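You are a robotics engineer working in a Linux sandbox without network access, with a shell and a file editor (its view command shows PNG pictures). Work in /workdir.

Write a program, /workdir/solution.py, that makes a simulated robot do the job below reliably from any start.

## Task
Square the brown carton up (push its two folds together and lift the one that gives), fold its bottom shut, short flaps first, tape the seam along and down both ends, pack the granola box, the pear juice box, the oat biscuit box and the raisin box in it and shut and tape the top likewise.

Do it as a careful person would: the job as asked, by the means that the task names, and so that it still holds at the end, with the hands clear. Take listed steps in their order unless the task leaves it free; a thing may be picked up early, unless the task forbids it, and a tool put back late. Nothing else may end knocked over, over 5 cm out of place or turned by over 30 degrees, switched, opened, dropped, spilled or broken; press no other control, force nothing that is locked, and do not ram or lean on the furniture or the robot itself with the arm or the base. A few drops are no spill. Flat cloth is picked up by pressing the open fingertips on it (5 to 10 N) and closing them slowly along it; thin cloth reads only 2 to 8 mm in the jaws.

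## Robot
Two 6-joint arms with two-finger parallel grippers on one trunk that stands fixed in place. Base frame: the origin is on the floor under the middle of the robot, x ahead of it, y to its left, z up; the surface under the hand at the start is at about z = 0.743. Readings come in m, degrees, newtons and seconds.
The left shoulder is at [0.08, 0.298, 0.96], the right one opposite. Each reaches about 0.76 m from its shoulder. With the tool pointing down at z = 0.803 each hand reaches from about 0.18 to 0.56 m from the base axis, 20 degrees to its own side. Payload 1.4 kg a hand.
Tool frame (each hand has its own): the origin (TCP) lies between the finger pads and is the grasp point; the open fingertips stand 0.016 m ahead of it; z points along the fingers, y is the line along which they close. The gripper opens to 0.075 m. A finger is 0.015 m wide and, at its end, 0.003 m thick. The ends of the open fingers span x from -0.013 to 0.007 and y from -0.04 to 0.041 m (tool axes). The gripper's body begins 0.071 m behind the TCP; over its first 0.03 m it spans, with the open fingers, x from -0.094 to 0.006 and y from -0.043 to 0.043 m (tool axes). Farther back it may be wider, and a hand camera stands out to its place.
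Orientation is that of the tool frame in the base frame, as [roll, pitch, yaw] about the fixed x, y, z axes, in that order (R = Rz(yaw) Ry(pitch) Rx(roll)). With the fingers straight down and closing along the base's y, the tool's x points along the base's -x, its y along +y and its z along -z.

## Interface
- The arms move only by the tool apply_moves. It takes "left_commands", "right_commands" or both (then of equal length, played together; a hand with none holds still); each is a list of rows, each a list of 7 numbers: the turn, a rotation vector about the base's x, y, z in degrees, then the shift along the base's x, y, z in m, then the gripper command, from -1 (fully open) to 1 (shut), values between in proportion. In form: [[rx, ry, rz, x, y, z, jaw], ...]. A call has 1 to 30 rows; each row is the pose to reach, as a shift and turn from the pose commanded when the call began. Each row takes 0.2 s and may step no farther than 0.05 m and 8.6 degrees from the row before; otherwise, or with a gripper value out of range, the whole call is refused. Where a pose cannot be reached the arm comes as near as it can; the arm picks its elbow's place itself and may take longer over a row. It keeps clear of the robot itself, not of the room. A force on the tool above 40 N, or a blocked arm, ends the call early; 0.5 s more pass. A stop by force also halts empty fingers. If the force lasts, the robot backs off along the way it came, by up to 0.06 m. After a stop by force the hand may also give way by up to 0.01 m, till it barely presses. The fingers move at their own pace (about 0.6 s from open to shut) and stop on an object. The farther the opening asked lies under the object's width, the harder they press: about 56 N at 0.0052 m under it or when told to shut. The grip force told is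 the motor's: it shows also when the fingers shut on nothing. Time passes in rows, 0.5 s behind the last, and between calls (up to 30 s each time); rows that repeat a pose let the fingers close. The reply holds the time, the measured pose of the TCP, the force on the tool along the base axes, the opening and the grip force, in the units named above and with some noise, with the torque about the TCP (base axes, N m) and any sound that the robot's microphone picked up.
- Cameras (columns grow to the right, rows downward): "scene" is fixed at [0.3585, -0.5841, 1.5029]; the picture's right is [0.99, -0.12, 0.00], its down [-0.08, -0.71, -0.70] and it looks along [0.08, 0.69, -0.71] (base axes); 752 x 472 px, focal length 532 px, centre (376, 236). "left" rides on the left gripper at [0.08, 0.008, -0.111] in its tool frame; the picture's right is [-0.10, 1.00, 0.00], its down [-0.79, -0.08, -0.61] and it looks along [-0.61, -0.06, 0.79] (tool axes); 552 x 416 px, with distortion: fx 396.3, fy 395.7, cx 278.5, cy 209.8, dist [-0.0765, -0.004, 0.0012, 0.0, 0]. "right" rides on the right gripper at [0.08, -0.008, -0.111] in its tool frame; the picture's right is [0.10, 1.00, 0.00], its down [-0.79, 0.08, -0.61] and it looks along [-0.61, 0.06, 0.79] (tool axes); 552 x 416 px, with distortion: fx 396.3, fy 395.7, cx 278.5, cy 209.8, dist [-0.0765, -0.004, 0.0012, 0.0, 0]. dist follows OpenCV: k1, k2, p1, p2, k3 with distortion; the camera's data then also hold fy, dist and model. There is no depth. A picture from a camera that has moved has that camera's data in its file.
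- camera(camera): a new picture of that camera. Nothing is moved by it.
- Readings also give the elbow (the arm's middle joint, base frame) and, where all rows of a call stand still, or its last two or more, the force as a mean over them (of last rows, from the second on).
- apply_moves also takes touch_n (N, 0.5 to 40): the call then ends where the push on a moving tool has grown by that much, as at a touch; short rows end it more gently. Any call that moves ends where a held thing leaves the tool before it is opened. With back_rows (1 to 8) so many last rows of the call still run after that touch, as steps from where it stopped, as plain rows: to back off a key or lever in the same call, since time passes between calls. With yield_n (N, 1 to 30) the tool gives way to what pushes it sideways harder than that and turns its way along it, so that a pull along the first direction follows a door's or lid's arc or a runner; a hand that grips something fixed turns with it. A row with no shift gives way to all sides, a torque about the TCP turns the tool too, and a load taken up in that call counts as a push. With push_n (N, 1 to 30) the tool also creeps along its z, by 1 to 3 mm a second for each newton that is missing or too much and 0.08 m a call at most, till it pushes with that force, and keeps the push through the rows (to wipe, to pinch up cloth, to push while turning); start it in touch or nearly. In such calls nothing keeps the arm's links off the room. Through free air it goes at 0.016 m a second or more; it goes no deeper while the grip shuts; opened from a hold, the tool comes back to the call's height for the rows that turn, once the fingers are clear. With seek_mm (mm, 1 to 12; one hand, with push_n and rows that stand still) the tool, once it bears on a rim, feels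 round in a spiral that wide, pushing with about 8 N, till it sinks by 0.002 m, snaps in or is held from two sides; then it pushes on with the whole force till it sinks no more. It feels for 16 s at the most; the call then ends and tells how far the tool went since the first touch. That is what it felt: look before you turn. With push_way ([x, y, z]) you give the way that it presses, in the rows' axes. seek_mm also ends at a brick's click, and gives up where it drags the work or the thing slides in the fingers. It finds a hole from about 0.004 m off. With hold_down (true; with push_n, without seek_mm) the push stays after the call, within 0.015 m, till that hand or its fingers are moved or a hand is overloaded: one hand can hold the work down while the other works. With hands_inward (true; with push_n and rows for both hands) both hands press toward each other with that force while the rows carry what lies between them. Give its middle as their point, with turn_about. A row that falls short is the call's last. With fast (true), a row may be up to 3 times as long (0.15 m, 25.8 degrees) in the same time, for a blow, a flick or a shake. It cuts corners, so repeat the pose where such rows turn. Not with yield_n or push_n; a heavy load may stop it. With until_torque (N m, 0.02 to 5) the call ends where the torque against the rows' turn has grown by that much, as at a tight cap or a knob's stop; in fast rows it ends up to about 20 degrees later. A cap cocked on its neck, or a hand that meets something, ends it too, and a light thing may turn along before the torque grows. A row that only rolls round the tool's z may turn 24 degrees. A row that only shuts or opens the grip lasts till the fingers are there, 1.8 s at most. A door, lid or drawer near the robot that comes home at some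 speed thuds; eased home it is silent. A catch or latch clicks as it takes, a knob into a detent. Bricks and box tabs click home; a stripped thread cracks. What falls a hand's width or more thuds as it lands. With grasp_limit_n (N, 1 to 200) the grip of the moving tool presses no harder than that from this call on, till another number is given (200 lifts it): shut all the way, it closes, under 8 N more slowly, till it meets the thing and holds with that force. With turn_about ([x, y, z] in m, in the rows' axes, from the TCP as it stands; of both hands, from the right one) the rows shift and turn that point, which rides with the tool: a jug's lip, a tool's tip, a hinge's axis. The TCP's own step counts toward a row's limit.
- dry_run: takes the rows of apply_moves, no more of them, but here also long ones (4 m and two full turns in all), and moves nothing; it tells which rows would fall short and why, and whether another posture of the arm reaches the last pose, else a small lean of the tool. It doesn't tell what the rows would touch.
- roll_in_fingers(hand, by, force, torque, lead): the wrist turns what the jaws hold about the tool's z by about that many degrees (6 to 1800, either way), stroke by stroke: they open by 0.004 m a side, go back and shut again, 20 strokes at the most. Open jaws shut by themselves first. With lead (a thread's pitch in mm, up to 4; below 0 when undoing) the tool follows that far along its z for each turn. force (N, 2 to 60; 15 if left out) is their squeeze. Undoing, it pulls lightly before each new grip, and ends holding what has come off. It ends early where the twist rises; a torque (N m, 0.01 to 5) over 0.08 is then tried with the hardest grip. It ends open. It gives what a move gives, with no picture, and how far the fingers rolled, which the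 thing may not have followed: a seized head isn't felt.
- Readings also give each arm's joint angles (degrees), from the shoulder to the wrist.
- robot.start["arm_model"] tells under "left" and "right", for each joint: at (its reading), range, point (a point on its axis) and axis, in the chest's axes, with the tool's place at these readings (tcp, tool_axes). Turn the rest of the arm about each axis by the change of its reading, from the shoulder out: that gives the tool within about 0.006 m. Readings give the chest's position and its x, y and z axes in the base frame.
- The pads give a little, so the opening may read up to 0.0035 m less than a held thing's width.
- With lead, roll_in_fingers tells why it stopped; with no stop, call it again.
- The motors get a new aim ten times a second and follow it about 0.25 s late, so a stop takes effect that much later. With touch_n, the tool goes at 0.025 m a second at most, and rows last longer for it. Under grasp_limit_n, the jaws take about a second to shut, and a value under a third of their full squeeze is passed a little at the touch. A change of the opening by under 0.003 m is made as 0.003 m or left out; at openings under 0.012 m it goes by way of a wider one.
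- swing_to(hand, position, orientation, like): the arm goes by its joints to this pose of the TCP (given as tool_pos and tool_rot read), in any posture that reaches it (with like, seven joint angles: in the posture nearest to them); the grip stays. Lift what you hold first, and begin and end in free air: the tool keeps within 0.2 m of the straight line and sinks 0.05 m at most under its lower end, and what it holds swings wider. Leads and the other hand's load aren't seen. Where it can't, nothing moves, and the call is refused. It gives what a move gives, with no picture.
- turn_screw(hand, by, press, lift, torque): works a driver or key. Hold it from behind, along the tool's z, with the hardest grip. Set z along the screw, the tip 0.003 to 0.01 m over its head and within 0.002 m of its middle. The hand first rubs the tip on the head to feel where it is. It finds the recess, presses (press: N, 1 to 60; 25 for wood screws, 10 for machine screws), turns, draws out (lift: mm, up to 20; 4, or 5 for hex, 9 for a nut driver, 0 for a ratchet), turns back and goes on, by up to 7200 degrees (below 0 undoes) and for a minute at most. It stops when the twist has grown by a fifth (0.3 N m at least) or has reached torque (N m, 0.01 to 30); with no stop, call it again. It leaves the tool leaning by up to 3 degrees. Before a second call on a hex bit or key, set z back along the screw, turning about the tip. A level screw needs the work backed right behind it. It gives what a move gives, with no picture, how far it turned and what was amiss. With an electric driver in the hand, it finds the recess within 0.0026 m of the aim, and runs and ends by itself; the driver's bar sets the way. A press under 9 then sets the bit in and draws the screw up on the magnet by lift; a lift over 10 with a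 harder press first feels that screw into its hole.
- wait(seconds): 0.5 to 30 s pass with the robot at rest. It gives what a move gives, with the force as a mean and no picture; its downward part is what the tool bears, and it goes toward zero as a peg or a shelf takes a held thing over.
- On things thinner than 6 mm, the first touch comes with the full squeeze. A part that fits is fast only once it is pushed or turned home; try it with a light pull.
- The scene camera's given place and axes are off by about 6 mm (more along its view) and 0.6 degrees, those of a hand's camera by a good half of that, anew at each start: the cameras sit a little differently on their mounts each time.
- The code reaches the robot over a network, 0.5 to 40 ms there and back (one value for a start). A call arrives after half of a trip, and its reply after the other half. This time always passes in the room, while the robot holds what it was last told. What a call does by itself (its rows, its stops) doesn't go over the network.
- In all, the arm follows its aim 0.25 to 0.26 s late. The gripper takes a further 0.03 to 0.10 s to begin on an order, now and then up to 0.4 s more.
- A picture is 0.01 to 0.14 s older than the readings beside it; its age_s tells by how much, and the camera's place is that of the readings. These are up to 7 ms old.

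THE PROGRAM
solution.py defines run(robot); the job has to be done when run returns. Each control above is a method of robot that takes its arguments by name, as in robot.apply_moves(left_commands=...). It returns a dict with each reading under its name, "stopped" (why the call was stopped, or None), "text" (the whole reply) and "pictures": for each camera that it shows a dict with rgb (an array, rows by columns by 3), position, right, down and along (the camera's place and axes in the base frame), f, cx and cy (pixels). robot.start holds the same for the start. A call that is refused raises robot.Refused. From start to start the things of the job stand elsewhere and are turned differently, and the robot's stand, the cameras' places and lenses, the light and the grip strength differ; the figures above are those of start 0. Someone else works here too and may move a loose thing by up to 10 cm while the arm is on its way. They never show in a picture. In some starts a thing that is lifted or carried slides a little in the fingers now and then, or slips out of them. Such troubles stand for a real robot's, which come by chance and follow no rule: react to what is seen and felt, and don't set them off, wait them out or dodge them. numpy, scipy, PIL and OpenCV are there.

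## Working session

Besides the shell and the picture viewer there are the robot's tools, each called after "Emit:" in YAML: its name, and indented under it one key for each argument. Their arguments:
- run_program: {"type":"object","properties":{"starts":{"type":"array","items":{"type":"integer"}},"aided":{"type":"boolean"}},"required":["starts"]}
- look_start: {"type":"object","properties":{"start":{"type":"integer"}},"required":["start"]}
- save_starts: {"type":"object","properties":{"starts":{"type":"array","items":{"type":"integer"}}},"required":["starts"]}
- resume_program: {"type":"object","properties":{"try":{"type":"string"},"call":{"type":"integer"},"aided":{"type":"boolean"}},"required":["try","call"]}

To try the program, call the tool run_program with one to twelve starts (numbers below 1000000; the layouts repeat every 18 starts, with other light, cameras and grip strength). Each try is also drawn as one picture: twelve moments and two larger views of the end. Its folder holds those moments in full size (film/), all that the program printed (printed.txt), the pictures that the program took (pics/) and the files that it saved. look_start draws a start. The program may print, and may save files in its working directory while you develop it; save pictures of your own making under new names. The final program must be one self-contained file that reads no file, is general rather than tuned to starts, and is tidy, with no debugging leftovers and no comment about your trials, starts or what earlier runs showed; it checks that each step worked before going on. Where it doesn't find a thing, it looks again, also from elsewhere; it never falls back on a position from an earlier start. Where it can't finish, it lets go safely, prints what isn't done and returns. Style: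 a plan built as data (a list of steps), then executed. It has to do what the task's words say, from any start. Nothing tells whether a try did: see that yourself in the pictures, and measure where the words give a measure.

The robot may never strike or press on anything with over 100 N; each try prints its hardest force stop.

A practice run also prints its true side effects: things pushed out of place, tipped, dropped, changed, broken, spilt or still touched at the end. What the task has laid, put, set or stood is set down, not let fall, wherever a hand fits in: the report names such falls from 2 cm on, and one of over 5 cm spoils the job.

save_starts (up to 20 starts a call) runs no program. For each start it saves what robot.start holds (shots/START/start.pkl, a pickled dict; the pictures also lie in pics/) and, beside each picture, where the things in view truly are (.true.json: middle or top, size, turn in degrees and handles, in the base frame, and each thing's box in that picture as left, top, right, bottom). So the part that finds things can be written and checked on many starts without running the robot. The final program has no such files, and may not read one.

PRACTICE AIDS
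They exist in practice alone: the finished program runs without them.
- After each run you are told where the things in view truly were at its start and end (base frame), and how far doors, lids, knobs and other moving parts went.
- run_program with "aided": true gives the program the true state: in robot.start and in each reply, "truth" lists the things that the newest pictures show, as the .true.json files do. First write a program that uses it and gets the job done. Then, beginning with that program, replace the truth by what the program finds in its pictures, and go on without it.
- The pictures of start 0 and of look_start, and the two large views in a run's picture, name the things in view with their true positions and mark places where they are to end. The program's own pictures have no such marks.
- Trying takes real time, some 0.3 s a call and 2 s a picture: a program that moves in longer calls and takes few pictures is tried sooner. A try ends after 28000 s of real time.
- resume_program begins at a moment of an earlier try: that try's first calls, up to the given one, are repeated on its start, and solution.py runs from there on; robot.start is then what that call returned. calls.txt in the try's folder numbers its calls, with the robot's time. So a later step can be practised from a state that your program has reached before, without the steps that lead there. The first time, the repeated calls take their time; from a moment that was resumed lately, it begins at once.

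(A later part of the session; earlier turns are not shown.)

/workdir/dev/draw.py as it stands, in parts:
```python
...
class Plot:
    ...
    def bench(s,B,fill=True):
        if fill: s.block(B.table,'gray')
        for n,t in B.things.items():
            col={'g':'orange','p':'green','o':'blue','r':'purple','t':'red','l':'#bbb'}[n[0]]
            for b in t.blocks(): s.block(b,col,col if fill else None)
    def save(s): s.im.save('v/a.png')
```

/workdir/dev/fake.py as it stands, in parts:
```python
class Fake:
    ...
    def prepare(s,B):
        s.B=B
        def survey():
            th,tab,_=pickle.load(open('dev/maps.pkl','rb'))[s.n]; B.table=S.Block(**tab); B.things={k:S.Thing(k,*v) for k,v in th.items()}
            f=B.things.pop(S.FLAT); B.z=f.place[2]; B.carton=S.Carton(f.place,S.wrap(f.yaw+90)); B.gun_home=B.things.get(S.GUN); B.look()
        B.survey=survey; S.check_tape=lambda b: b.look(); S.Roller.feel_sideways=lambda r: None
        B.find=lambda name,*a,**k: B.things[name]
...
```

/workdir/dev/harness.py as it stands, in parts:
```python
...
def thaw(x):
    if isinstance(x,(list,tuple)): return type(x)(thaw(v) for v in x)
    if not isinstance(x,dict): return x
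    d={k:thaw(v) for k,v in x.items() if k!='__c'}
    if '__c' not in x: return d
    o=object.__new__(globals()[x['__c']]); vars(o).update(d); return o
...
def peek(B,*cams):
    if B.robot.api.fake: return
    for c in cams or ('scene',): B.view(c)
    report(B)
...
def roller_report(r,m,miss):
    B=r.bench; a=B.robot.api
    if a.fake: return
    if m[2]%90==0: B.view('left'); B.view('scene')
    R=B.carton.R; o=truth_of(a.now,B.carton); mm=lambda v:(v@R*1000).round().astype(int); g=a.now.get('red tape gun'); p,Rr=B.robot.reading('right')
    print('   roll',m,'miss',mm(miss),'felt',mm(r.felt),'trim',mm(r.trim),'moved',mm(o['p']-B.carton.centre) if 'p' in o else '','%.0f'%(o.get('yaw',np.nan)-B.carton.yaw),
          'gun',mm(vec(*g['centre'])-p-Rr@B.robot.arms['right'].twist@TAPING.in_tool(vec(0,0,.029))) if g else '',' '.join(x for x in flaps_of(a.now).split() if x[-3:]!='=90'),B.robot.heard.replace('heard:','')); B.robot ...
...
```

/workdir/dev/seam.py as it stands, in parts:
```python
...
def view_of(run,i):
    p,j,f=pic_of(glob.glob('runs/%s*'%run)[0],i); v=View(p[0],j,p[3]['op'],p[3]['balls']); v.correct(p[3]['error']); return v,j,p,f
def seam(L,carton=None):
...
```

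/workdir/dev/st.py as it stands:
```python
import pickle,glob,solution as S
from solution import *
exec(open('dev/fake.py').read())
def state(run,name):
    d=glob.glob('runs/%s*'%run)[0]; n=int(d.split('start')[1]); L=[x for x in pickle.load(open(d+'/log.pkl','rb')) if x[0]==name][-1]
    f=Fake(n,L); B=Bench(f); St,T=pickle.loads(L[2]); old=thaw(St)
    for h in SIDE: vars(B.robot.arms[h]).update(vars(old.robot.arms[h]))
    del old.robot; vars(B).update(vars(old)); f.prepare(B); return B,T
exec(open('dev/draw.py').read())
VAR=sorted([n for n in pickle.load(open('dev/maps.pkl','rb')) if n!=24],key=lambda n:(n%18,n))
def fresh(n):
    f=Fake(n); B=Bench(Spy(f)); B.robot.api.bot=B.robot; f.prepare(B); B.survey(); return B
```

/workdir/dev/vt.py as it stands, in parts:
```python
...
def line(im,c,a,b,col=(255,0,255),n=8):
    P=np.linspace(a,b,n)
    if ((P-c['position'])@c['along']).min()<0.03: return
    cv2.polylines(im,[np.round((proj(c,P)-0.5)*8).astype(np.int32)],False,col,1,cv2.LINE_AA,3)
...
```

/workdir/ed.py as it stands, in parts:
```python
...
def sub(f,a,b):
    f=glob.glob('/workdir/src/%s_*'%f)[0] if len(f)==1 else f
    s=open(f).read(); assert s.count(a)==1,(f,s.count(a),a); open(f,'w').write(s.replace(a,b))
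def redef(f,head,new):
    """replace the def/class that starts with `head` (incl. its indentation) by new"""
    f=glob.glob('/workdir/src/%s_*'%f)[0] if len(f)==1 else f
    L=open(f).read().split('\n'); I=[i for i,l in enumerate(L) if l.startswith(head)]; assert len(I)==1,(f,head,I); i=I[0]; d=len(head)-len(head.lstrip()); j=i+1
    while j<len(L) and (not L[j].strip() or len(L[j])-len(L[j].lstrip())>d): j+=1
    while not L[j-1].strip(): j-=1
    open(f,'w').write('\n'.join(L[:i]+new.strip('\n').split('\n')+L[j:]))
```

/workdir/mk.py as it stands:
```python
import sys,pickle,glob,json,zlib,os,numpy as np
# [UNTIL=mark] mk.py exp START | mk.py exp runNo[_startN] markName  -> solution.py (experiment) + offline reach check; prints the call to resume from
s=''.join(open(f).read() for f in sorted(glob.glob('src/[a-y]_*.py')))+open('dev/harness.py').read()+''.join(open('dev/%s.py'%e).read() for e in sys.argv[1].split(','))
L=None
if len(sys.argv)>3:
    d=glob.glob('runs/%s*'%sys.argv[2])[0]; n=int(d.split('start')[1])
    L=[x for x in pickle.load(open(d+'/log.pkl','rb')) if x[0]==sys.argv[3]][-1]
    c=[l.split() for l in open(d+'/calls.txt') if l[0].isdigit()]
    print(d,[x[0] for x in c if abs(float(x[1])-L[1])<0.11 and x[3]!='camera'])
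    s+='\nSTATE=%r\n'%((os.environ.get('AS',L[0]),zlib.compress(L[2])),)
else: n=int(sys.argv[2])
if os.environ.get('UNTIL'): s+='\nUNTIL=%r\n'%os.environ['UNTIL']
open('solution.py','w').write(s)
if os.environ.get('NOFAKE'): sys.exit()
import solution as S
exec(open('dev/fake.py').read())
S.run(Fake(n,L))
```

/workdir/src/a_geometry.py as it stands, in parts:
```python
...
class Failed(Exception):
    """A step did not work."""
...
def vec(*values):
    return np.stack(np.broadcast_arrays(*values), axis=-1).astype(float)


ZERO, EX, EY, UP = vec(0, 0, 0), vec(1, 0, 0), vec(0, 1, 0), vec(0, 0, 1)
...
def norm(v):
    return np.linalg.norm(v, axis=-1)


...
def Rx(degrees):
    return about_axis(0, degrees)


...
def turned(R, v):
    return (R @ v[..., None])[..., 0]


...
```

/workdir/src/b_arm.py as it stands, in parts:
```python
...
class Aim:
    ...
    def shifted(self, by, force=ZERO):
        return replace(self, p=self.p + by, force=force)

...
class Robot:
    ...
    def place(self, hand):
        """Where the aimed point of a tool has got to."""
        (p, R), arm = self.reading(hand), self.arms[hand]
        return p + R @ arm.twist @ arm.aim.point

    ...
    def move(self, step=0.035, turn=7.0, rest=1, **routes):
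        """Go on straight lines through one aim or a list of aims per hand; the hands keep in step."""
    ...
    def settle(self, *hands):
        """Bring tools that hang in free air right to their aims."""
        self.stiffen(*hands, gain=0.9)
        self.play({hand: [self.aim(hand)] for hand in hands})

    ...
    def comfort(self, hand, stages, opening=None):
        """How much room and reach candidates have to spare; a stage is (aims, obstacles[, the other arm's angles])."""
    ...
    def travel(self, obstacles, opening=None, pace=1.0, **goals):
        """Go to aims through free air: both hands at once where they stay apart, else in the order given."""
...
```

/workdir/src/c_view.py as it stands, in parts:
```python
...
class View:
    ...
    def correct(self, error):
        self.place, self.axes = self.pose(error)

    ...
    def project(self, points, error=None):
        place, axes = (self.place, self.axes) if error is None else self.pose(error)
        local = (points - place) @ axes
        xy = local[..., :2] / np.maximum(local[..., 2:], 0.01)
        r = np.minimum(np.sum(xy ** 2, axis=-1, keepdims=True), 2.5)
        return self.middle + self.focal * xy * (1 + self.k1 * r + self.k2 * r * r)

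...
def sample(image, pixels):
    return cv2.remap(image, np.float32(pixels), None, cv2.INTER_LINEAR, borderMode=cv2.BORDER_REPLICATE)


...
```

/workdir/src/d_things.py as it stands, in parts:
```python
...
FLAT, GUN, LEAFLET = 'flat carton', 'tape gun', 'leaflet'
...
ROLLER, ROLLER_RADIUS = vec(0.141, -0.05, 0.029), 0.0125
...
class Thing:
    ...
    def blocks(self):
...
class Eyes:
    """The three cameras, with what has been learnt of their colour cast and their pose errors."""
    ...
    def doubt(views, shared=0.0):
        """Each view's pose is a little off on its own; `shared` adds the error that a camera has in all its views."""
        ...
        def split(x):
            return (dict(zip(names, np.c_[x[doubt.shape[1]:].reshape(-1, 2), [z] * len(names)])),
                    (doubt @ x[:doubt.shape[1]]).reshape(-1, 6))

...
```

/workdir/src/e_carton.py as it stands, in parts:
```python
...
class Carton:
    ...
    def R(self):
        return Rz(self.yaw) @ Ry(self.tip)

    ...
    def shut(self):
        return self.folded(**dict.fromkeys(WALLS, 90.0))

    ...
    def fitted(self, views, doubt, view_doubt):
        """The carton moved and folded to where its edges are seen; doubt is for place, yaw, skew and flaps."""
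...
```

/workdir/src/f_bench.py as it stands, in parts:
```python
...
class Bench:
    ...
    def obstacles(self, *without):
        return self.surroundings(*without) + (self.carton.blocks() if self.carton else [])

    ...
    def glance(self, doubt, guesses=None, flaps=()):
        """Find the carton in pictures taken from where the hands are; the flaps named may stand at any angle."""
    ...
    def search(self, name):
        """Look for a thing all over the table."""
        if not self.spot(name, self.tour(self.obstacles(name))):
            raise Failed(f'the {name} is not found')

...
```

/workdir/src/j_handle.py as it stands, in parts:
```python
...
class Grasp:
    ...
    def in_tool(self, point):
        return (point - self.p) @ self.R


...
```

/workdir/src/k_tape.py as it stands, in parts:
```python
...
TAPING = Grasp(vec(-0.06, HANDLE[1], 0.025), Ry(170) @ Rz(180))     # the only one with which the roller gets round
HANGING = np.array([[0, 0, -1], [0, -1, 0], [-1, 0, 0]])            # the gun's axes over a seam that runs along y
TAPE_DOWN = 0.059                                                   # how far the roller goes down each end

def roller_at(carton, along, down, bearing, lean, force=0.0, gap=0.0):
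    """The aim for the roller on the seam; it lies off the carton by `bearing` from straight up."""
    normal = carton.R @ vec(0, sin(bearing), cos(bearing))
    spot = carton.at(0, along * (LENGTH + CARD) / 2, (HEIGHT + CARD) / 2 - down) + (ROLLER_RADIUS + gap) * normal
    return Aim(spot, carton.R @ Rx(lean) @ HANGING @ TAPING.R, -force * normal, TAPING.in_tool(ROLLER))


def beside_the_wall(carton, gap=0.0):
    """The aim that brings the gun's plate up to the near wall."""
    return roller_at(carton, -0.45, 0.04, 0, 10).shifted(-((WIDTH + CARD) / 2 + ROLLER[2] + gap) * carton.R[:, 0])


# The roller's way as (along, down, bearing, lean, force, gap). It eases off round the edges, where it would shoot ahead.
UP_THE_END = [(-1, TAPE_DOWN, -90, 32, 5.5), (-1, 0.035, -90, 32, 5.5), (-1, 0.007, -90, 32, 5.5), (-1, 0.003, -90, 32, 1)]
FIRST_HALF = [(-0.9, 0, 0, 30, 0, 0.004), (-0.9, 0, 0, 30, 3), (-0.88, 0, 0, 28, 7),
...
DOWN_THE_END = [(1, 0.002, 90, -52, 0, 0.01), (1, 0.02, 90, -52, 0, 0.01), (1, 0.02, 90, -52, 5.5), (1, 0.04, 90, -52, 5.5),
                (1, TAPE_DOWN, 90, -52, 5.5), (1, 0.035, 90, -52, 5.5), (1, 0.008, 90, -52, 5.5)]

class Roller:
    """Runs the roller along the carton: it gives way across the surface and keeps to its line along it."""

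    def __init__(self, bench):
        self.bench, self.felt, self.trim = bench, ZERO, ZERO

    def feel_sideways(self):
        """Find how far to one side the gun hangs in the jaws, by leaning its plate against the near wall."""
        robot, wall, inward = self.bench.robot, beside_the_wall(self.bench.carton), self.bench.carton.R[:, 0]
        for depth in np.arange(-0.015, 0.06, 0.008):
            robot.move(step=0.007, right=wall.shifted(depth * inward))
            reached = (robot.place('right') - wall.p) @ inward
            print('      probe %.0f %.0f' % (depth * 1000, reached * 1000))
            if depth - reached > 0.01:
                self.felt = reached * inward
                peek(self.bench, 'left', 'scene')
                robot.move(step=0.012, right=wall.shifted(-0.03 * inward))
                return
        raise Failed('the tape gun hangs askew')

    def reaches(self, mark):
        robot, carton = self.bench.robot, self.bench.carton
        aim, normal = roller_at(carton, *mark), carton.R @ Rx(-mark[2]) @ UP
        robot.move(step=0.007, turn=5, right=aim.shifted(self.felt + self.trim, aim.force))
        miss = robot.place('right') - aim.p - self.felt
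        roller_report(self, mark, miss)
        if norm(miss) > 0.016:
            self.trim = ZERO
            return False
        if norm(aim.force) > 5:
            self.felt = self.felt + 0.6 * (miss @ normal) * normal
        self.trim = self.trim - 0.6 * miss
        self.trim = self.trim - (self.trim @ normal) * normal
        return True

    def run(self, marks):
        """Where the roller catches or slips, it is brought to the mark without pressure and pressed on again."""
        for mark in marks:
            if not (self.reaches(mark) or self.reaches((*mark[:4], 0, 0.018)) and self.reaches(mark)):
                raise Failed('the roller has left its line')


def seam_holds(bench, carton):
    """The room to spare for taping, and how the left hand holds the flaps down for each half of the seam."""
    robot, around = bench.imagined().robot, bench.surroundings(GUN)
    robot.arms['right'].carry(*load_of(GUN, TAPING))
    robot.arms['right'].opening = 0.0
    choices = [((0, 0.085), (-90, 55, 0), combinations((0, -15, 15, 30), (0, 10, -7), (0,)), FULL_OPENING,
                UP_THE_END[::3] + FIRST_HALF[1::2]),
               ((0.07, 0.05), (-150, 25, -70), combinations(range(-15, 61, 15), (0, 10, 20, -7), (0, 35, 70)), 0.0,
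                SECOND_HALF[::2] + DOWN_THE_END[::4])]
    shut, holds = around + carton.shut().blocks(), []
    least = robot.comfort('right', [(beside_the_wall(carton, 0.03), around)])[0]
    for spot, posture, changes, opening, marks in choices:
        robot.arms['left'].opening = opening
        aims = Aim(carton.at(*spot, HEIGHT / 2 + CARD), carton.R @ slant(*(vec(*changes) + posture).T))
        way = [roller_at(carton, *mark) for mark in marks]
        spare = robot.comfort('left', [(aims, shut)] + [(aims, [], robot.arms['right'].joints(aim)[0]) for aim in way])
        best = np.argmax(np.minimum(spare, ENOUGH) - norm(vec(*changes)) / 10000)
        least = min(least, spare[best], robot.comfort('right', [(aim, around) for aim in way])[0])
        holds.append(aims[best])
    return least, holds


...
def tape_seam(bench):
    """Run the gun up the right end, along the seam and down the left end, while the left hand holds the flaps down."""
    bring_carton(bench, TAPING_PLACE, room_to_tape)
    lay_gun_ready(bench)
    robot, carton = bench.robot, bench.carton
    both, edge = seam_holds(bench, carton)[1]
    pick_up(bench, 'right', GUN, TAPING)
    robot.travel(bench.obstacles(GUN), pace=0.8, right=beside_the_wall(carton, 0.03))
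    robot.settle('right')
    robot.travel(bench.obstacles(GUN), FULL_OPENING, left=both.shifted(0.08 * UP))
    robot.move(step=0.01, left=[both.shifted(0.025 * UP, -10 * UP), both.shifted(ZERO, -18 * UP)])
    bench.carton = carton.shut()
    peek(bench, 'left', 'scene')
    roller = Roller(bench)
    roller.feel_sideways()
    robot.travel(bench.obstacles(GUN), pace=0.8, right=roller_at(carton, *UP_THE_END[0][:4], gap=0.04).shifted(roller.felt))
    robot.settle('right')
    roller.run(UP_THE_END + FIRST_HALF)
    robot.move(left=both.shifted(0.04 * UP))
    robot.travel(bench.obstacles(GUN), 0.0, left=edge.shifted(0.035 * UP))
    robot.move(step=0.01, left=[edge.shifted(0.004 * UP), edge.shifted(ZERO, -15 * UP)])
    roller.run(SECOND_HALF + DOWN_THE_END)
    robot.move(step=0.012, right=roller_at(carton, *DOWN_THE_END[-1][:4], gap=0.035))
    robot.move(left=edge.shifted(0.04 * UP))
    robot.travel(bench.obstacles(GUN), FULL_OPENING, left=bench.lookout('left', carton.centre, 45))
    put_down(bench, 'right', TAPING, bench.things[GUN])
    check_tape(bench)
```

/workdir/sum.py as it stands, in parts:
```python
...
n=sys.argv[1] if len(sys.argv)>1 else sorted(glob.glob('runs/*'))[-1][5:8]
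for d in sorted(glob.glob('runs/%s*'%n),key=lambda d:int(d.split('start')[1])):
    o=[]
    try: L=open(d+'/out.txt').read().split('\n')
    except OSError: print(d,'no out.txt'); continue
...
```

```bash
cd /workdir && cat > /tmp/b1.py <<'E'
for f in 'st ov seam'.split(): exec(open('dev/%s.py'%f).read())
import re
rows=[]
for run in ('079','074','062'):
  d=glob.glob('runs/%s*'%run)[0]; n=0; L=[]
  for l in open(d+'/out.txt'):
    m=re.search(r'(?:peek|see)#(\d+)',l)
    if m: n=int(m[1])
    m=re.match(r'\s+roll (\(.*?\)) miss \[(.*?)\]',l)
    if m:
        mk=eval(m[1]); n+=2*(mk[2]%90==0)
        if mk[0] in (-0.4,-0.1): L.append((n-2,mk,np.array(m[2].split(),float)/1000))
  for i,mk,miss in L[:8]:
    v,j,p,f=view_of(run,i); c=thaw(p[3]['carton']).shut(); v.tones-=p[3]['white']
    if p[0]!='left': print('?',run,i); continue
    c2,fit=c.fitted([v],(0.002,0.5,0.3,0.1),Eyes.doubt([v])); v.correct(fit.errors[0])
    P0=roller_at(c,*mk).p+c.R@miss
    z,x=np.meshgrid(np.arange(.05,-.02,-.0005),np.arange(-.08,.08,.0005),indexing='ij')
    P=P0+vec(x,ROLLER_RADIUS,z)@c.R.T
    im=sample(j['rgb'],v.project(P)); t=sample(v.tones,v.project(P))[...,1:].sum(-1)
    a=Image.fromarray(np.hstack([np.uint8(255*(im/255)**.6),np.repeat(np.uint8(np.clip(t*180,0,255))[...,None],3,2)])); D=ImageDraw.Draw(a); D.text((2,2),'%s %d %s sup %.2f'%(run,i,mk[0],fit.support),fill='cyan')
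    for u in (112,160,208,432,480,528): D.line((u,95,u,105),fill='cyan')
    rows.append(np.array(a))
if len(rows)%2: rows.append(0*rows[0])
Image.fromarray(np.hstack([np.vstack(rows[0::2]),np.vstack(rows[1::2])])).save('v/a.png')
E
python3 /tmp/b1.py
```

```text
(no output)
```

View /workdir/v/a.png

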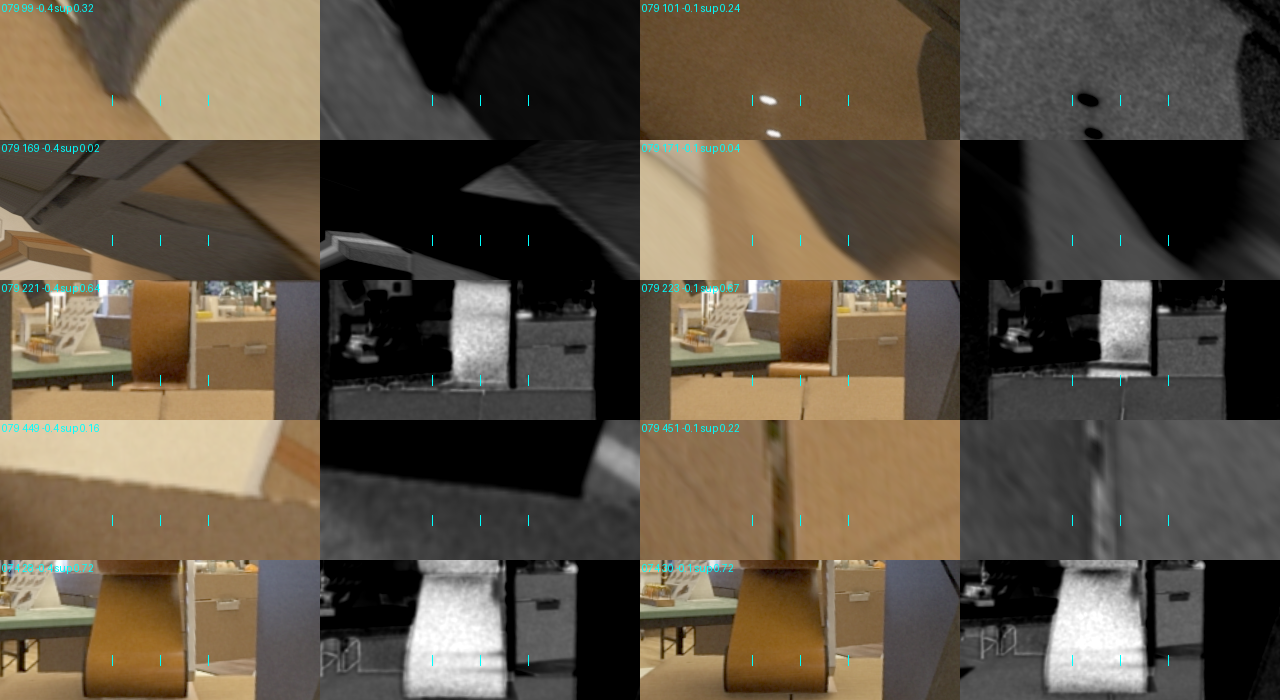

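```bash
cd /workdir && cat ed.py && python3 - <<'E'
exec(open('ed.py').read())
redef('k','def beside_the_wall','')
redef('k','class Roller','''class Roller:
    """Runs the roller along the carton: it gives way across the surface and keeps to its line along it."""

    def __init__(self, bench):
        self.bench, self.point, self.felt, self.trim = bench, TAPING.in_tool(ROLLER), ZERO, ZERO

    def at(self, *mark, **how):
        return replace(roller_at(self.bench.carton, *mark, **how), point=self.point)

    def sight(self):
        """Find where the roller really hangs, by the orange tape on it; the left camera looks along the seam."""
        robot = self.bench.robot
        robot.move(step=0.015, turn=5, right=self.at(*IN_SIGHT))
        robot.settle('right')
        view = self.bench.glance((0.004, 1.5, 0.5, 0.1))[0][0]
        x, z = np.meshgrid(np.arange(-40, 41) * 0.002, np.arange(-25, 26) * 0.002)
        offsets = turned(self.bench.carton.R, vec(x, 0, z))
        orange = sample(view.tones, view.project(robot.place('right') + offsets))[..., 1:].sum(axis=-1) > 0.85
        band = (np.abs(x) < TAPE_WIDTH / 2) & (np.abs(z) < ROLLER_RADIUS)
        beside = (np.abs(x) < TAPE_WIDTH / 2 + 0.01) & (np.abs(z + 0.005) < ROLLER_RADIUS + 0.005) & ~band
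        match = cv2.filter2D(np.float32(orange), -1, np.float32(band) - beside) / band.sum()
        print('      sight %.2f' % match.max(), x.ravel()[match.argmax()], z.ravel()[match.argmax()])
        if match.max() < 0.5:
            raise Failed('the roller is not in sight')
        self.point = self.point + offsets.reshape(-1, 3)[match.argmax()] @ robot.aim('right').R

    def reaches(self, mark):
        robot, aim, normal = self.bench.robot, self.at(*mark), self.bench.carton.R @ Rx(-mark[2]) @ UP
        robot.move(step=0.007, turn=5, right=aim.shifted(self.felt + self.trim, aim.force))
        miss = robot.place('right') - aim.p - self.felt
        roller_report(self, mark, miss)
        if norm(miss) > 0.016:
            self.trim = ZERO
            return False
        if norm(aim.force) > 5:
            self.felt = self.felt + 0.6 * (miss @ normal) * normal
        self.trim = self.trim - 0.6 * miss
        self.trim = self.trim - (self.trim @ normal) * normal
        return True

    def run(self, marks):
        """Where the roller catches or slips, it is brought to the mark without pressure and pressed on again."""
        for mark in marks:
            if not (self.reaches(mark) or self.reaches((*mark[:4], 0, 0.018)) and self.reaches(mark)):
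                raise Failed('the roller has left its line')
''')
sub('k',"UP_THE_END = [","IN_SIGHT = (-0.5, 0, 0, 5, 0, 0.025)\nUP_THE_END = [")
sub('k',"TAPE_DOWN = 0.059 ","TAPE_WIDTH = 0.048\nTAPE_DOWN = 0.059 ")
sub('k',"""    shut, holds = around + carton.shut().blocks(), []
    least = robot.comfort('right', [(beside_the_wall(carton, 0.03), around)])[0]
""","""    shut, holds, least = around + carton.shut().blocks(), [], 1.0
""")
sub('k',"""    robot.travel(bench.obstacles(GUN), pace=0.8, right=beside_the_wall(carton, 0.03))
    robot.settle('right')
""","""    roller = Roller(bench)
    robot.travel(bench.obstacles(GUN), pace=0.8, right=roller.at(*BEFORE_THE_END))
""")
sub('k',"""    peek(bench, 'left', 'scene')
    roller = Roller(bench)
    roller.feel_sideways()
    robot.travel(bench.obstacles(GUN), pace=0.8, right=roller_at(carton, *UP_THE_END[0][:4], gap=0.04).shifted(roller.felt))
""","""    roller.sight()
    robot.move(step=0.02, turn=5, right=[roller.at(*BEFORE_THE_END), roller.at(*UP_THE_END[0][:4], gap=0.03)])
""")
sub('k',"IN_SIGHT = (-0.5, 0, 0, 5, 0, 0.025)","BEFORE_THE_END, IN_SIGHT = (-1, -0.04, -90, 28, 0, 0.04), (-0.5, 0, 0, 5, 0, 0.025)")
sub('k',"right=roller_at(carton, *DOWN_THE_END[-1][:4], gap=0.035))","right=roller.at(*DOWN_THE_END[-1][:4], gap=0.035))")
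E
sed -i 's/S.Roller.feel_sideways=lambda r: None/S.Roller.sight=lambda r: r.bench.robot.move(right=r.at(*S.IN_SIGHT))/' dev/fake.py; sed -n 18,26p src/k_tape.py
UNTIL=flip python3 mk.py p 080_start17 longs
```

```text
import glob
def sub(f,a,b):
    f=glob.glob('/workdir/src/%s_*'%f)[0] if len(f)==1 else f
    s=open(f).read(); assert s.count(a)==1,(f,s.count(a),a); open(f,'w').write(s.replace(a,b))
def redef(f,head,new):
    """replace the def/class that starts with `head` (incl. its indentation) by new"""
    f=glob.glob('/workdir/src/%s_*'%f)[0] if len(f)==1 else f
    L=open(f).read().split('\n'); I=[i for i,l in enumerate(L) if l.startswith(head)]; assert len(I)==1,(f,head,I); i=I[0]; d=len(head)-len(head.lstrip()); j=i+1
    while j<len(L) and (not L[j].strip() or len(L[j])-len(L[j].lstrip())>d): j+=1
    while not L[j-1].strip(): j-=1
    open(f,'w').write('\n'.join(L[:i]+new.strip('\n').split('\n')+L[j:]))





# The roller's way as (along, down, bearing, lean, force, gap). It eases off round the edges, where it would shoot ahead.
BEFORE_THE_END, IN_SIGHT = (-1, -0.04, -90, 28, 0, 0.04), (-0.5, 0, 0, 5, 0, 0.025)
UP_THE_END = [(-1, TAPE_DOWN, -90, 32, 5.5), (-1, 0.035, -90, 32, 5.5), (-1, 0.007, -90, 32, 5.5), (-1, 0.003, -90, 32, 1)]
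FIRST_HALF = [(-0.9, 0, 0, 30, 0, 0.004), (-0.9, 0, 0, 30, 3), (-0.88, 0, 0, 28, 7),
runs/080_start17 ['205']
kinematics ok, cpu 11
```

Emit:
resume_program:
  try: "080_start17"
  call: 205
  aided: true

```text
start 17: the program ran to its end; ended at 569 s after 174 calls; force stops 0; side effects: none; picture: runs/081_start17/film.png
truly, at the start (base frame, m): brown carton middle [0.449, -0.088, 0.733], turned -69.0 degrees; granola box middle [0.242, 0.072, 0.75], turned -106.0 degrees; brown carton inside top [0.408, -0.104, 0.82], turned -69.0 degrees; pear juice box middle [0.348, 0.309, 0.75], turned -173.0 degrees; oat biscuit box middle [0.485, 0.124, 0.747], turned 19.0 degrees; raisin box middle [0.484, 0.244, 0.744], turned -112.0 degrees; brown carton left bottom flap middle [0.353, -0.087, 0.74], turned to 0.0 degrees (shut 90.0, open 0.0); brown carton front bottom flap middle [0.362, -0.122, 0.733], turned to 0.0 degrees (shut 90.0, open 0.0); brown carton left wall middle [0.437, -0.055, 0.74], turned to 2.0 degrees (shut 90.0, open 0.0); brown carton back bottom flap middle [0.423, -0.28, 0.743], turned to 0.0 degrees (shut 90.0, open 0.0); brown carton left top flap middle [0.521, -0.023, 0.74], turned to 0.0 degrees (shut 90.0, open 0.0); brown carton front top flap middle [0.537, -0.054, 0.733], turned to 0.0 degrees (shut 90.0, open 0.0); brown carton back wall middle [0.511, -0.246, 0.743], turned to 178.0 degrees (shut 90.0, open 0.0); brown carton right bottom flap middle [0.439, -0.311, 0.736], turned to -0.0 degrees (shut 90.0, open 0.0); brown carton right wall middle [0.523, -0.279, 0.736], turned to 2.0 degrees (shut 90.0, open 0.0); brown carton back top flap middle [0.598, -0.212, 0.743], turned to 0.0 degrees (shut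 90.0, open 0.0)
truly, at the end (base frame, m): brown carton middle [0.543, -0.047, 0.784], turned -98.0 degrees; granola box middle [0.242, 0.072, 0.75], turned -106.0 degrees; pear juice box middle [0.352, 0.374, 0.75], turned -166.0 degrees; oat biscuit box middle [0.497, 0.374, 0.747], turned 9.0 degrees; raisin box middle [0.543, 0.231, 0.744], turned -114.0 degrees; brown carton right top flap middle [0.441, -0.156, 0.874], turned to -0.0 degrees (shut 90.0, open 0.0); brown carton back top flap middle [0.372, -0.024, 0.878], turned to 0.7 degrees (shut 90.0, open 0.0); brown carton left top flap middle [0.473, 0.084, 0.874], turned to 1.4 degrees (shut 90.0, open 0.0); brown carton right wall middle [0.44, -0.156, 0.784], turned to 89.9 degrees (shut 90.0, open 0.0); brown carton back wall middle [0.371, -0.024, 0.784], turned to 90.1 degrees (shut 90.0, open 0.0); brown carton front top flap middle [0.543, -0.047, 0.878], turned to 0.5 degrees (shut 90.0, open 0.0); brown carton left wall middle [0.474, 0.085, 0.784], turned to 89.9 degrees (shut 90.0, open 0.0); brown carton right bottom flap middle [0.446, -0.113, 0.737], turned to 89.9 degrees (shut 90.0, open 0.0); brown carton back bottom flap middle [0.414, -0.03, 0.734], turned to 90.1 degrees (shut 90.0, open 0.0); brown carton left bottom flap middle [0.468, 0.042, 0.737], turned to 89.9 degrees (shut 90.0, open 0.0)
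truly, parts that move: brown carton left bottom flap turns from 90 (shut) to 0 (open) degrees: 0 at the start, -2.2 to 98.1 on the way, 89.9 at the end; brown carton front bottom flap turns from 90 (shut) to 0 (open) degrees: 0 at the start, 0 to 90.3 on the way, 90.1 at the end; brown carton left wall turns from 90 (shut) to 0 (open) degrees: 2 at the start, 2 to 90.5 on the way, 89.9 at the end; brown carton back bottom flap turns from 90 (shut) to 0 (open) degrees: 0 at the start, 0 to 90.3 on the way, 90.1 at the end; brown carton left top flap turns from 90 (shut) to 0 (open) degrees: 0 at the start, 0 to 4.7 on the way, 1.4 at the end; brown carton front top flap turns from 90 (shut) to 0 (open) degrees: 0 at the start, -6.7 to 5.8 on the way, 0.5 at the end; brown carton back wall turns from 90 (shut) to 0 (open) degrees: 178 at the start, 89.5 to 178 on the way, 90.1 at the end; brown carton right bottom flap turns from 90 (shut) to 0 (open) degrees: -0 at the start, -0 to 98.6 on the way, 89.9 at the end
```

```bash
cd /workdir && python3 - <<'E'
import re
s=open('src/k_tape.py').read(); s=re.sub(r'\n{4,}','\n\n\n',s); open('src/k_tape.py','w').write(s)
E
cut -c1-170 runs/081*/out.txt | head -70; cat src/l_boxes.py src/n_pack.py
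```

```text
  > choose_station (0.45 -0.15 41) -> (0.45 -0.15 41) spare 0.016
  > pick_up tape gun (0.52 -0.53 351) off -0.080 dip 80
   locate tape gun 2 0.8 43
   spot tape gun gran -2,-1,-0 | pear -0,1,-0 | oat  3,1,1 | rais -60,14,1 | tape 14,-6,1 | leaf -1,2,-0 | z -2
  > put_down (0.40 -0.52 20)
  > pick_up tape gun (0.40 -0.52 20) off -0.060 dip 80
   locate tape gun 2 0.73 36
   spot tape gun gran -2,-1,-0 | pear -0,1,-0 | oat  3,1,1 | rais -60,14,1 | tape 3,-4,1 | leaf -1,2,-0 | z -2
   see#7 t=377 [ 0.453 -0.148] yaw 41 skew -0 n90 f90 l90 r90 sup 0.65/84 | err [-0.  3. -2.] 0 wall 89.9 bb=90 fb=90 ft=2 lb=90 rb=90
      sight 0.81 -0.014 -0.006
   roll (-1, 0.059, -90, 32, 5.5) miss [-4  5  0] felt [0 0 0] trim [0 0 0] moved [-2 -2  2] -0 gun [-6 -7 -4] ft=2 
   roll (-1, 0.035, -90, 32, 5.5) miss [-1  3 -5] felt [0 3 0] trim [2 0 0] moved [-2 -2  2] -0 gun [-6 -8 -5] ft=2  rip
   roll (-1, 0.007, -90, 32, 5.5) miss [ 1  2 -3] felt [0 4 0] trim [3 0 3] moved [-2 -2  2] -0 gun [-6 -9 -4] ft=2  rip
   roll (-1, 0.003, -90, 32, 1) miss [2 2 3] felt [0 5 0] trim [2 0 5] moved [-2 -2  2] -0 gun [-5 -6 -5] ft=2 
   roll (-0.9, 0, 0, 30, 0, 0.004) miss [1 1 0] felt [0 5 0] trim [1 0 3] moved [-2 -2  2] -0 gun [-6 -6 -4] ft=2 
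   roll (-0.9, 0, 0, 30, 3) miss [-1 -3 -5] felt [0 5 0] trim [ 1 -1  0] moved [-2 -2  2] -0 gun [-4 -3 -3] ft=2  rip
   roll (-0.88, 0, 0, 28, 7) miss [ 1 -5 -6] felt [0 5 0] trim [1 1 0] moved [-2 -2  2] -0 gun [-6 -3 -2] ft=2 
   roll (-0.7, 0, 0, 16, 7) miss [ 3  4 -2] felt [ 0  5 -4] trim [1 4 0] moved [-2 -2  2] -0 gun [-7 -3 -3] ft=2  rip
   roll (-0.4, 0, 0, 0, 7) miss [2 3 4] felt [ 0  5 -5] trim [-1  2  0] moved [-2 -2  2] -0 gun [-8 -2 -5] ft=2  rip
   roll (-0.1, 0, 0, 0, 7) miss [ 3 -5  2] felt [ 0  5 -3] trim [-2  0  0] moved [-2 -2  2] -0 gun [-8 -3 -5] ft=2  rip
   roll (0.2, 0, 0, 0, 7) miss [ 0 -2  1] felt [ 0  5 -1] trim [-4  4  0] moved [-2 -2  2] -0 gun [-9 -4 -6] ft=2  rip
   roll (0.5, 0, 0, -10, 7) miss [1 3 3] felt [0 5 0] trim [-4  5  0] moved [-2 -2  2] -0 gun [-9 -5 -7] ft=2  rip
   roll (0.75, 0, 0, -28, 7) miss [-1  5  2] felt [0 5 1] trim [-5  3  0] moved [-2 -2  2] -0 gun [-8 -6 -6] ft=2  rip
   roll (0.93, 0, 0, -42, 7) miss [-3  1  0] felt [0 5 2] trim [-4  0  0] moved [-2 -2  2] -0 gun [-7 -6 -6] ft=2  rip
   roll (0.98, 0, 0, -48, 1) miss [ -2  11 -14] felt [0 5 2] trim [-2 -1  0] moved [-2 -2  2] -0 gun [-6 -5 -8] ft=2 
   roll (0.98, 0, 0, -48, 0, 0.018) miss [  4   8 -11] felt [0 5 2] trim [0 0 0] moved [-2 -2  2] -0 gun [ -7  -2 -10] ft=2 
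   roll (0.98, 0, 0, -48, 1) miss [ 2  7 -9] felt [0 5 2] trim [-2 -5  0] moved [-2 -2  2] -0 gun [-7 -3 -9] ft=2 
   roll (1, 0.002, 90, -52, 0, 0.01) miss [-2 -3 -7] felt [0 5 2] trim [-3 -9  0] moved [-2 -2  2] -0 gun [-6 -5 -7] ft=2 
   roll (1, 0.02, 90, -52, 0, 0.01) miss [-1  5 -2] felt [0 5 2] trim [-2  0  4] moved [-2 -2  2] -0 gun [-5 -6 -8] ft=2 
   roll (1, 0.02, 90, -52, 5.5) miss [-7 -9  2] felt [0 5 2] trim [-2  0  6] moved [-1 -4  2] -0 gun [-5 -1 -9]   rip
   roll (1, 0.04, 90, -52, 5.5) miss [-1 -4  7] felt [0 0 2] trim [3 0 4] moved [-1 -4  2] -0 gun [-5 -1 -7]  
   roll (1, 0.059, 90, -52, 5.5) miss [ 3 -2  3] felt [ 0 -2  2] trim [3 0 0] moved [-1 -4  2] -0 gun [-5 -1 -7]   rip
   roll (1, 0.035, 90, -52, 5.5) miss [ -1  -2 -10] felt [ 0 -3  2] trim [ 2  0 -2] moved [-1 -4  2] -0 gun [-6 -1 -9]  
   roll (1, 0.008, 90, -52, 5.5) miss [ -3  -2 -10] felt [ 0 -4  2] trim [2 0 4] moved [-1 -4  2] -0 gun [ -6   0 -10]   rip
  > put_down (0.40 -0.53 19)
   !! 442.5 apply_moves ['heard: snap']
   see#58 t=462 [ 0.454 -0.149] yaw 42 skew -0 n90 f90 l90 r90 sup 0.53/119 | err [-0.  1. -2.] 0 wall 89.9 bb=90 fb=90 lb=90 rb=90
      contrast 33 41 35 82 82 86 86 85 80 80 75 80 70 84 72 77 81 83 84 83 83 80 57 56 54
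      contrast 33 41 35 82 82 86 86 85 80 80 75 80 70 84 72 77 81 83 84 83 83 80 57 56 54
      contrast 33 41 35 82 82 86 86 85 80 80 75 80 70 84 72 77 81 83 84 83 83 80 57 56 54
== mark tape 461.8 cpu 5
  > choose_station (0.45 -0.15 42) -> (0.44 -0.04 -10) spare 0.012
  > plan_shift (0.45 -0.15 42) -> (0.44 -0.04 42)
      lag [ 0. -0.  0.] [-0.  0. -0.]
   see#61 t=481 [ 0.438 -0.039] yaw 44 skew 0 n1 f-1 l-1 r-1 sup 0.55/121 | err [-1.  3. -2.] 0 wall 89.9 bb=90 fb=90 lb=90 rb=90
  > plan_shift (0.44 -0.04 44) -> (0.44 -0.04 -10)
      lag [-0. -3.  0.] [-1. -0. -0.]
   see#64 t=498 [ 0.436 -0.036] yaw -9 skew -0 n1 f-1 l-1 r-2 sup 0.47/106 | err [-0.  3. -2.] 0 wall 89.9 bb=90 fb=90 lb=90 rb=90
   peek#65 t=514 | err [-13.   2.  -1.] 1 wall 89.9 bb=90 fb=90 lb=90 rb=90
   see#68 t=522 [ 0.448 -0.034] yaw -9 skew 0 n-2 f0 l2 r-0 sup 0.65/138 | err [-1.  5. -1.] 0 wall 89.9 bb=90 fb=90 lb=90 rb=90
  > choose_station (0.45 -0.03 -9) -> (0.45 -0.03 -9) spare 0.009
  > pick_up pear juice box (0.35 0.31 7) off 0.000 dip 90
   locate pear juice box 7 0.94 24
   spot pear juice box gran -2,-1,-0 | pear -1,2,0 | oat  3,1,1 | rais -60,14,1 | tape 3,-5,1 | leaf -1,2,-0 | z -2
  > put_down (0.35 0.37 15)
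   peek#71 t=560 | err [-10.   2.  -1.] -1 wall 89.9 bb=90 fb=90 lb=90 lt=5 rb=90
   see#74 t=569 [ 0.456 -0.035] yaw -8 skew -0 n3 f-0 l1 r2 sup 0.59/137 | err [-1.  1. -1.] 0 wall 89.9 bb=90 lb=90 rb=90
== mark flip 568.9 cpu 13
== mark end 568.9 cpu 13


# ---------------------------------------------------------------- moving the boxes on the table

BOX_LEAN, BOX_OFFSET = combinations((0, 10, 20, 25, 30, 35, 40, 45), (-0.015, 0, 0.015))


def box_grasps(name):
    """Grasps across a box's width, the fingers leaning toward its x."""
    return Grasp(vec(BOX_OFFSET, 0, max(SIZE[name][2] - 0.008, 0.021)), Ry(180 - BOX_LEAN))


def both_ways(box):
    return [box, replace(box, yaw=box.yaw + 180)]


def ease_of_grasps(bench, box):
    return ease_of(bench, 'left', box, box_grasps(box.name))


def free_spots(bench, box, x, y, yaw):
    """How far a box would stay from all other things and from the table's edge at each of many poses."""
    along, across = combinations(np.linspace(-0.5, 0.5, 5), (-0.5, 0, 0.5))
    points = vec(x, y, bench.z + 0.01)[:, None] + turned(Rz(yaw)[..., None, :, :], vec(along, across, 0) * SIZE[box.name])
    others = bench.surroundings(box.name)[1:] + [bench.carton.footprint()]
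    return np.minimum(distance_to(others, points), 3 * bench.from_edge(points)).min(axis=-1)


def drag_box(bench, box):
    """Draw a box to where the left hand can grasp it, with the fingertips of either hand on its top."""
    robot, homeward = bench.robot, heading(ARM_BASE['left'] - box.place)
    dip, roll, swivel = combinations((30, 40, 50, 60), (-70, -35, 0, 35, 70), (-20, 0, 20))
    options = []
    for length, aside in zip(*combinations((0.04, 0.08, 0.12, 0.16, 0.2, 0.25), range(-80, 81, 20))):
        shift = length * direction(homeward + aside)
        x, y, _ = (box.place + np.linspace(0, 1, 8)[:, None] * shift).T
        gaps = free_spots(bench, box, x, y, box.yaw)
        if gaps.min() < min(0.01, gaps[0] - 0.002):
            continue
        goal = replace(box, place=box.place + shift)
        merit = min(max(ease_of_grasps(bench, way).max() for way in both_ways(goal)), ENOUGH) - length / 100
        for hand in SIDE:
            outward = unit((box.place - ARM_BASE[hand]) * LEVEL)
            top = box.at(SIZE[box.name] * (UP - 0.2 * outward @ Rz(box.yaw)))
            aims = Aim(top, slant(heading(outward) + swivel, dip, roll))
            spare = robot.comfort(hand, [(aims.shifted(by), bench.obstacles(box.name)) for by in (0.04 * UP, ZERO, shift / 2, shift)], 0.0)
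            best = np.argmax(np.minimum(spare, ENOUGH) + (dip - np.abs(roll) / 5 - np.abs(swivel)) / 10000)
            if spare[best] > 0.004:
                options.append((merit + min(spare[best], ENOUGH) + dip[best] / 10000, hand, aims[best], shift))
    if not options:
        raise Failed(f'the {box.name} is out of reach')
    _, hand, aim, shift = max(options, key=lambda option: option[0])
    robot.travel(bench.obstacles(), 0.0, **{OTHER[hand]: bench.resting(OTHER[hand]), hand: aim.shifted(0.04 * UP)})
    aim = aim.shifted(confirm(bench, hand, box.name).place - box.place)
    robot.settle(hand)
    robot.move(step=0.008, **{hand: [aim.shifted(0.004 * UP), aim.shifted(-0.002 * UP, -3 * UP)]})
    robot.move(step=0.012, **{hand: aim.shifted(shift - 0.002 * UP, unit(shift) - 3 * UP)})
    robot.move(**{hand: aim.shifted(shift + 0.04 * UP)})
    bench.things[box.name] = replace(box, place=box.place + shift)
    bench.find(box.name, hand)


def move_box(bench, name, suits):
    """Lay a box down clear of the carton and within easy reach of the left hand, where suits(box) holds."""
    for _ in range(3):
        box = bench.things[name]
        ease = [ease_of_grasps(bench, way) for way in both_ways(box)]
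        if np.max(ease) > 0.004:
            break
        drag_box(bench, box)
        if suits(bench.things[name]):
            return
    else:
        raise Failed(f'the {name} cannot be grasped')
    x, y, aside = combinations(np.arange(0.2, 0.72, 0.025), np.arange(-0.15, 0.7, 0.025), range(-60, 91, 30))
    reach = vec(x, y, 0) - ARM_BASE['left'] * LEVEL
    gaps = free_spots(bench, box, x, y, heading(reach) + aside)
    merit = (3 * np.minimum(gaps, 0.05) + np.minimum(y, 0.27) - np.maximum(np.abs(norm(reach) - 0.42), 0.08)
             - np.abs(aside) / 2000 - 0.1 * norm(vec(x, y, bench.z) - box.place))
    for i in [i for i in np.argsort(-merit) if gaps[i] > 0.02][:300]:
        goal = Thing(name, vec(x[i], y[i], bench.z), heading(reach[i]) + aside[i])
        spare = np.minimum(ease, ease_of_grasps(bench, goal) - 0.005)
        if spare.max() > 0.004 and suits(goal):
            way, best = np.unravel_index(np.argmax(np.minimum(spare, ENOUGH) - np.abs(BOX_OFFSET) / 5 - BOX_LEAN / 30000), spare.shape)
            bench.things[name] = both_ways(box)[way]
            pick_up(bench, 'left', name, box_grasps(name)[best])
            put_down(bench, 'left', box_grasps(name)[best], goal)
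            return
    raise Failed(f'there is no place for the {name}')


# ---------------------------------------------------------------- turning the carton over and packing it

def pivot_hold(bench, carton):
    """The room to spare and the hands' aims for tipping the carton on by 90 degrees.

    It hangs between two shut fingertips, off its middle so that its weight helps. Only nearly level fingers hold it.
    """
    shares = np.linspace(0, 1, 9)
    path = [replace(carton, place=carton.place + 0.008 * sin(180 * k) * UP, tip=carton.tip + 90 * k) for k in shares]
    x, z = (0.066, 0.0) if carton.tip < -90 else (0.01, 0.042)
    cone, dip, roll = combinations(range(-20, 36, 5), (0, 8), range(-90, 31, 30))
    stages, least = [{} for _ in path], min(map(bench.free_round, (path[0], path[-1])))
    for hand, side in SIDE.items():
        aims = [Aim(c.at(x, side * (LENGTH + CARD) / 2, z),
                    slant(c.yaw - side * (90 - cone), dip, -side * (roll + min(60, 120 * k))), -side * c.R[:, 1])
                for c, k in zip(path, shares)]
        tests = aims[::2] + [aim.shifted(-0.03 * aim.force) for aim in (aims[0], aims[-1])]
        spare = bench.robot.comfort(hand, [(aim, bench.surroundings()) for aim in tests], 0.0) - sum(map(slips, aims))
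        best = np.argmax(np.minimum(spare, ENOUGH) - (np.abs(cone) + dip) / 30000)
        least = min(least, spare[best])
        for stage, aim in zip(stages, aims):
            stage[hand] = aim[best]
    return least, stages


def turn_over(bench):
    """Turn the carton from its open end onto its taped bottom."""
    robot = bench.robot
    if not bench.carton.based:
        bench.carton = Carton(bench.carton.place, bench.carton.yaw, tip=-180.0, skew=0.0, based=True)
    while bench.carton.tip < 0:
        bring_carton(bench, (0.44, -0.04, 0), lambda *case: pivot_hold(*case)[0])
        start, stages = bench.carton, pivot_hold(bench, bench.carton)[1]
        robot.travel(bench.obstacles(), 0.0, **each(stages[0], lambda aim: aim.shifted(-0.03 * aim.force)))
        robot.settle(*SIDE)
        held = [each(stage, lambda aim: replace(aim, force=9 * aim.force)) for stage in stages]
        robot.follow([stages[0], held[0]], step=0.005, rest=2)
        robot.follow(held[1:-1], step=0.015, turn=6, rest=0)
        bench.carton = replace(start, tip=start.tip + 90)
        robot.follow(held[-1:], step=0.005, rest=2)
        peek(bench, 'scene')
        robot.follow([stages[-1], each(stages[-1], lambda aim: aim.shifted(-0.03 * aim.force))], step=0.012)
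        bench.look(guesses=[bench.carton, start])
        if bench.carton.tip == start.tip:
            raise Failed('the carton has not turned')


SLOTS = [(1, -1), (-1, -1), (1, 1), (-1, 1)]          # the corners of the carton's floor, in the order of filling
SWINGS = (0, -12, -24)                                # how the hand may lean across the carton as it comes in


def in_slot(name, slot):
    """A box in a corner of the carton, in the carton's axes."""
    row, end = slot
    return Thing(name, vec(0.005 + 0.037 * row, end * (SIZE[name][0] / 2 + 0.011), 1.5 * CARD - HEIGHT / 2), 90 * end)


def on_table(carton, packed):
    return Thing(packed.name, carton.at(*packed.place), carton.yaw + packed.yaw)


def way_in(carton, box, grasp, swing):
    """Aims that lower a box down the middle of the carton and then bring it into its corner, tilted a little."""
    x, y, _ = box.place
    tilt, aims = 1 if x < 0 else -18, []
    for across, back, rise, lean in ((0, 0.012, HEIGHT + FLAP + 0.02, swing), (0, 0.01, 0.13, swing / 2 - 4),
                                     (0, 0.006, 0.06, -9), (x, 0.003, 0.05, tilt), (x, 0, 0.026 * abs(sin(tilt)), tilt)):
        R = carton.R @ Ry(lean) @ Rz(box.yaw)
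        place = carton.at(across, y - np.sign(y) * back, box.place[2] + rise)
        aims.append(Aim(place + turned(R, grasp.p), R @ grasp.R, point=ZERO))
    return aims


def ease_of_packing(bench, carton, box):
    """The room to spare on the way in, for each swing and each grasp."""
    inside = carton.blocks(solid=False) + [replace(on_table(carton, other).blocks()[0], touchable=True)
                                           for other in bench.packed.values()]
    return np.array([bench.robot.comfort('left', [(aim, inside) for aim in way_in(carton, box, box_grasps(box.name), swing)], 0.06)
                     for swing in SWINGS])


def room_to_pack(bench, carton):
    bench, spare = bench.imagined(), []
    for slot in SLOTS[len(bench.packed):]:
        box = in_slot(BOXES[0], slot)
        spare.append(ease_of_packing(bench, carton, box).max())
        bench.packed = {**bench.packed, slot: box}
        if spare[-1] < 0:
            break
    return 2 * min(spare)


def pack_a_box(bench):
    """Pack whichever box is the easiest to take."""
    robot = bench.robot
    bring_carton(bench, (0.41, -0.03, -40), room_to_pack)
    carton, slot = bench.carton, SLOTS[len(bench.packed)]
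    inside = {box.name: ease_of_packing(bench, carton, in_slot(box.name, slot)) for box in bench.loose_boxes()}

    def best_grasp(*boxes):
        ways = [way for box in boxes for way in both_ways(box)]
        spare = np.array([np.minimum(ease_of_grasps(bench, way), inside[way.name]) for way in ways])
        awkward = (np.abs(SWINGS)[:, None] + np.abs(BOX_LEAN - 30) - 400 * BOX_OFFSET) / 30000
        way, swing, grasp = np.unravel_index(np.argmax(spare - awkward), spare.shape)
        return (ways[way], box_grasps(ways[way].name)[grasp], SWINGS[swing]) if spare.max() > 0.003 else None

    if not best_grasp(*bench.loose_boxes()):
        move_box(bench, bench.loose_boxes()[0].name, best_grasp)
    box, grasp, swing = best_grasp(*bench.loose_boxes())
    bench.things[box.name] = box
    pick_up(bench, 'left', box.name, grasp)
    goal = in_slot(box.name, slot)
    way = way_in(carton, goal, grasp, swing)
    robot.travel(bench.surroundings(box.name) + carton.blocks(solid=False), pace=0.8, left=way[0])
    robot.settle('left')
    peek(bench, 'scene', 'left')
    robot.move(step=0.015, turn=4, left=way[1:-1])
    robot.settle('left')
    peek(bench, 'scene', 'left')
    robot.move(step=0.008, rest=2, left=way[-1])
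    peek(bench, 'scene', 'left'); print('     ', box.name, grasp.p, to_rotvec(grasp.R), swing, (robot.place('left') - way[-1].p) @ carton.R * 1000)
    if norm(robot.place('left') - way[-1].p) > 0.018 or not sits_in_jaws(bench, 'left', box.name):
        raise Failed(f'the {box.name} does not reach the floor of the carton')
    bench.packed[box.name] = goal
    del bench.things[box.name]
    let_go(bench, box.name, SIZE[box.name][1] + 0.009)
    robot.move(step=0.02, left=way[-2::-1])
    peek(bench, 'left'); packed_report(bench)
    bench.look()
```

```bash
cd /workdir
NOFAKE=1 python3 mk.py p 0; cat sum.py dev/all.py
```

```text
import sys,glob,re
# sum.py [runNo] : one paragraph per start
n=sys.argv[1] if len(sys.argv)>1 else sorted(glob.glob('runs/*'))[-1][5:8]
for d in sorted(glob.glob('runs/%s*'%n),key=lambda d:int(d.split('start')[1])):
    o=[]
    try: L=open(d+'/out.txt').read().split('\n')
    except OSError: print(d,'no out.txt'); continue
    for l in L:
        if l.startswith('== mark'): w=l.split(); o.append('%s@%.0f'%(w[2],float(w[3])))
        elif '!!' in l:
            if re.sub(r"heard: |snap|rip|[\[\]', ]",'',l.split(' ',6)[6]): o.append('{%s}'%l.strip()[3:150].replace('apply_moves ',''))
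        elif l and not l.startswith(' ') and '| z ' not in l: o.append('<%s>'%l.split(': ',1)[-1][:110])
        elif 'no give' in l: o.append('nogive')
    print(d[5:],' '.join(o),'\n')
# python3 dev/all.py [variants] : whole plan on the Fake
import sys,os,io,contextlib,re,multiprocessing as mp
os.environ['V']='100000'; os.environ['OMP_NUM_THREADS']=os.environ['OPENBLAS_NUM_THREADS']='1'
exec(open('dev/st.py').read())
def one(n):
    f=io.StringIO()
    with contextlib.redirect_stdout(f): S.run(Fake(n))
    o=f.getvalue(); open('/tmp/fake%d.txt'%n,'w').write(o); L=o.split('\n')
    bad=[l[:110] for l in L if l and not l.startswith((' ','==','{'))]
    return '%3d %s shifts %d picks %d drags %d | %s'%(n,L[-3][8:],o.count('> plan_shift'),o.count('> pick_up'),o.count('> drag'),' ; '.join(dict.fromkeys(bad)))
with mp.Pool(2) as p:
    for r in p.imap(one,list(map(int,sys.argv[1:])) or VAR): print(r,flush=True)
```

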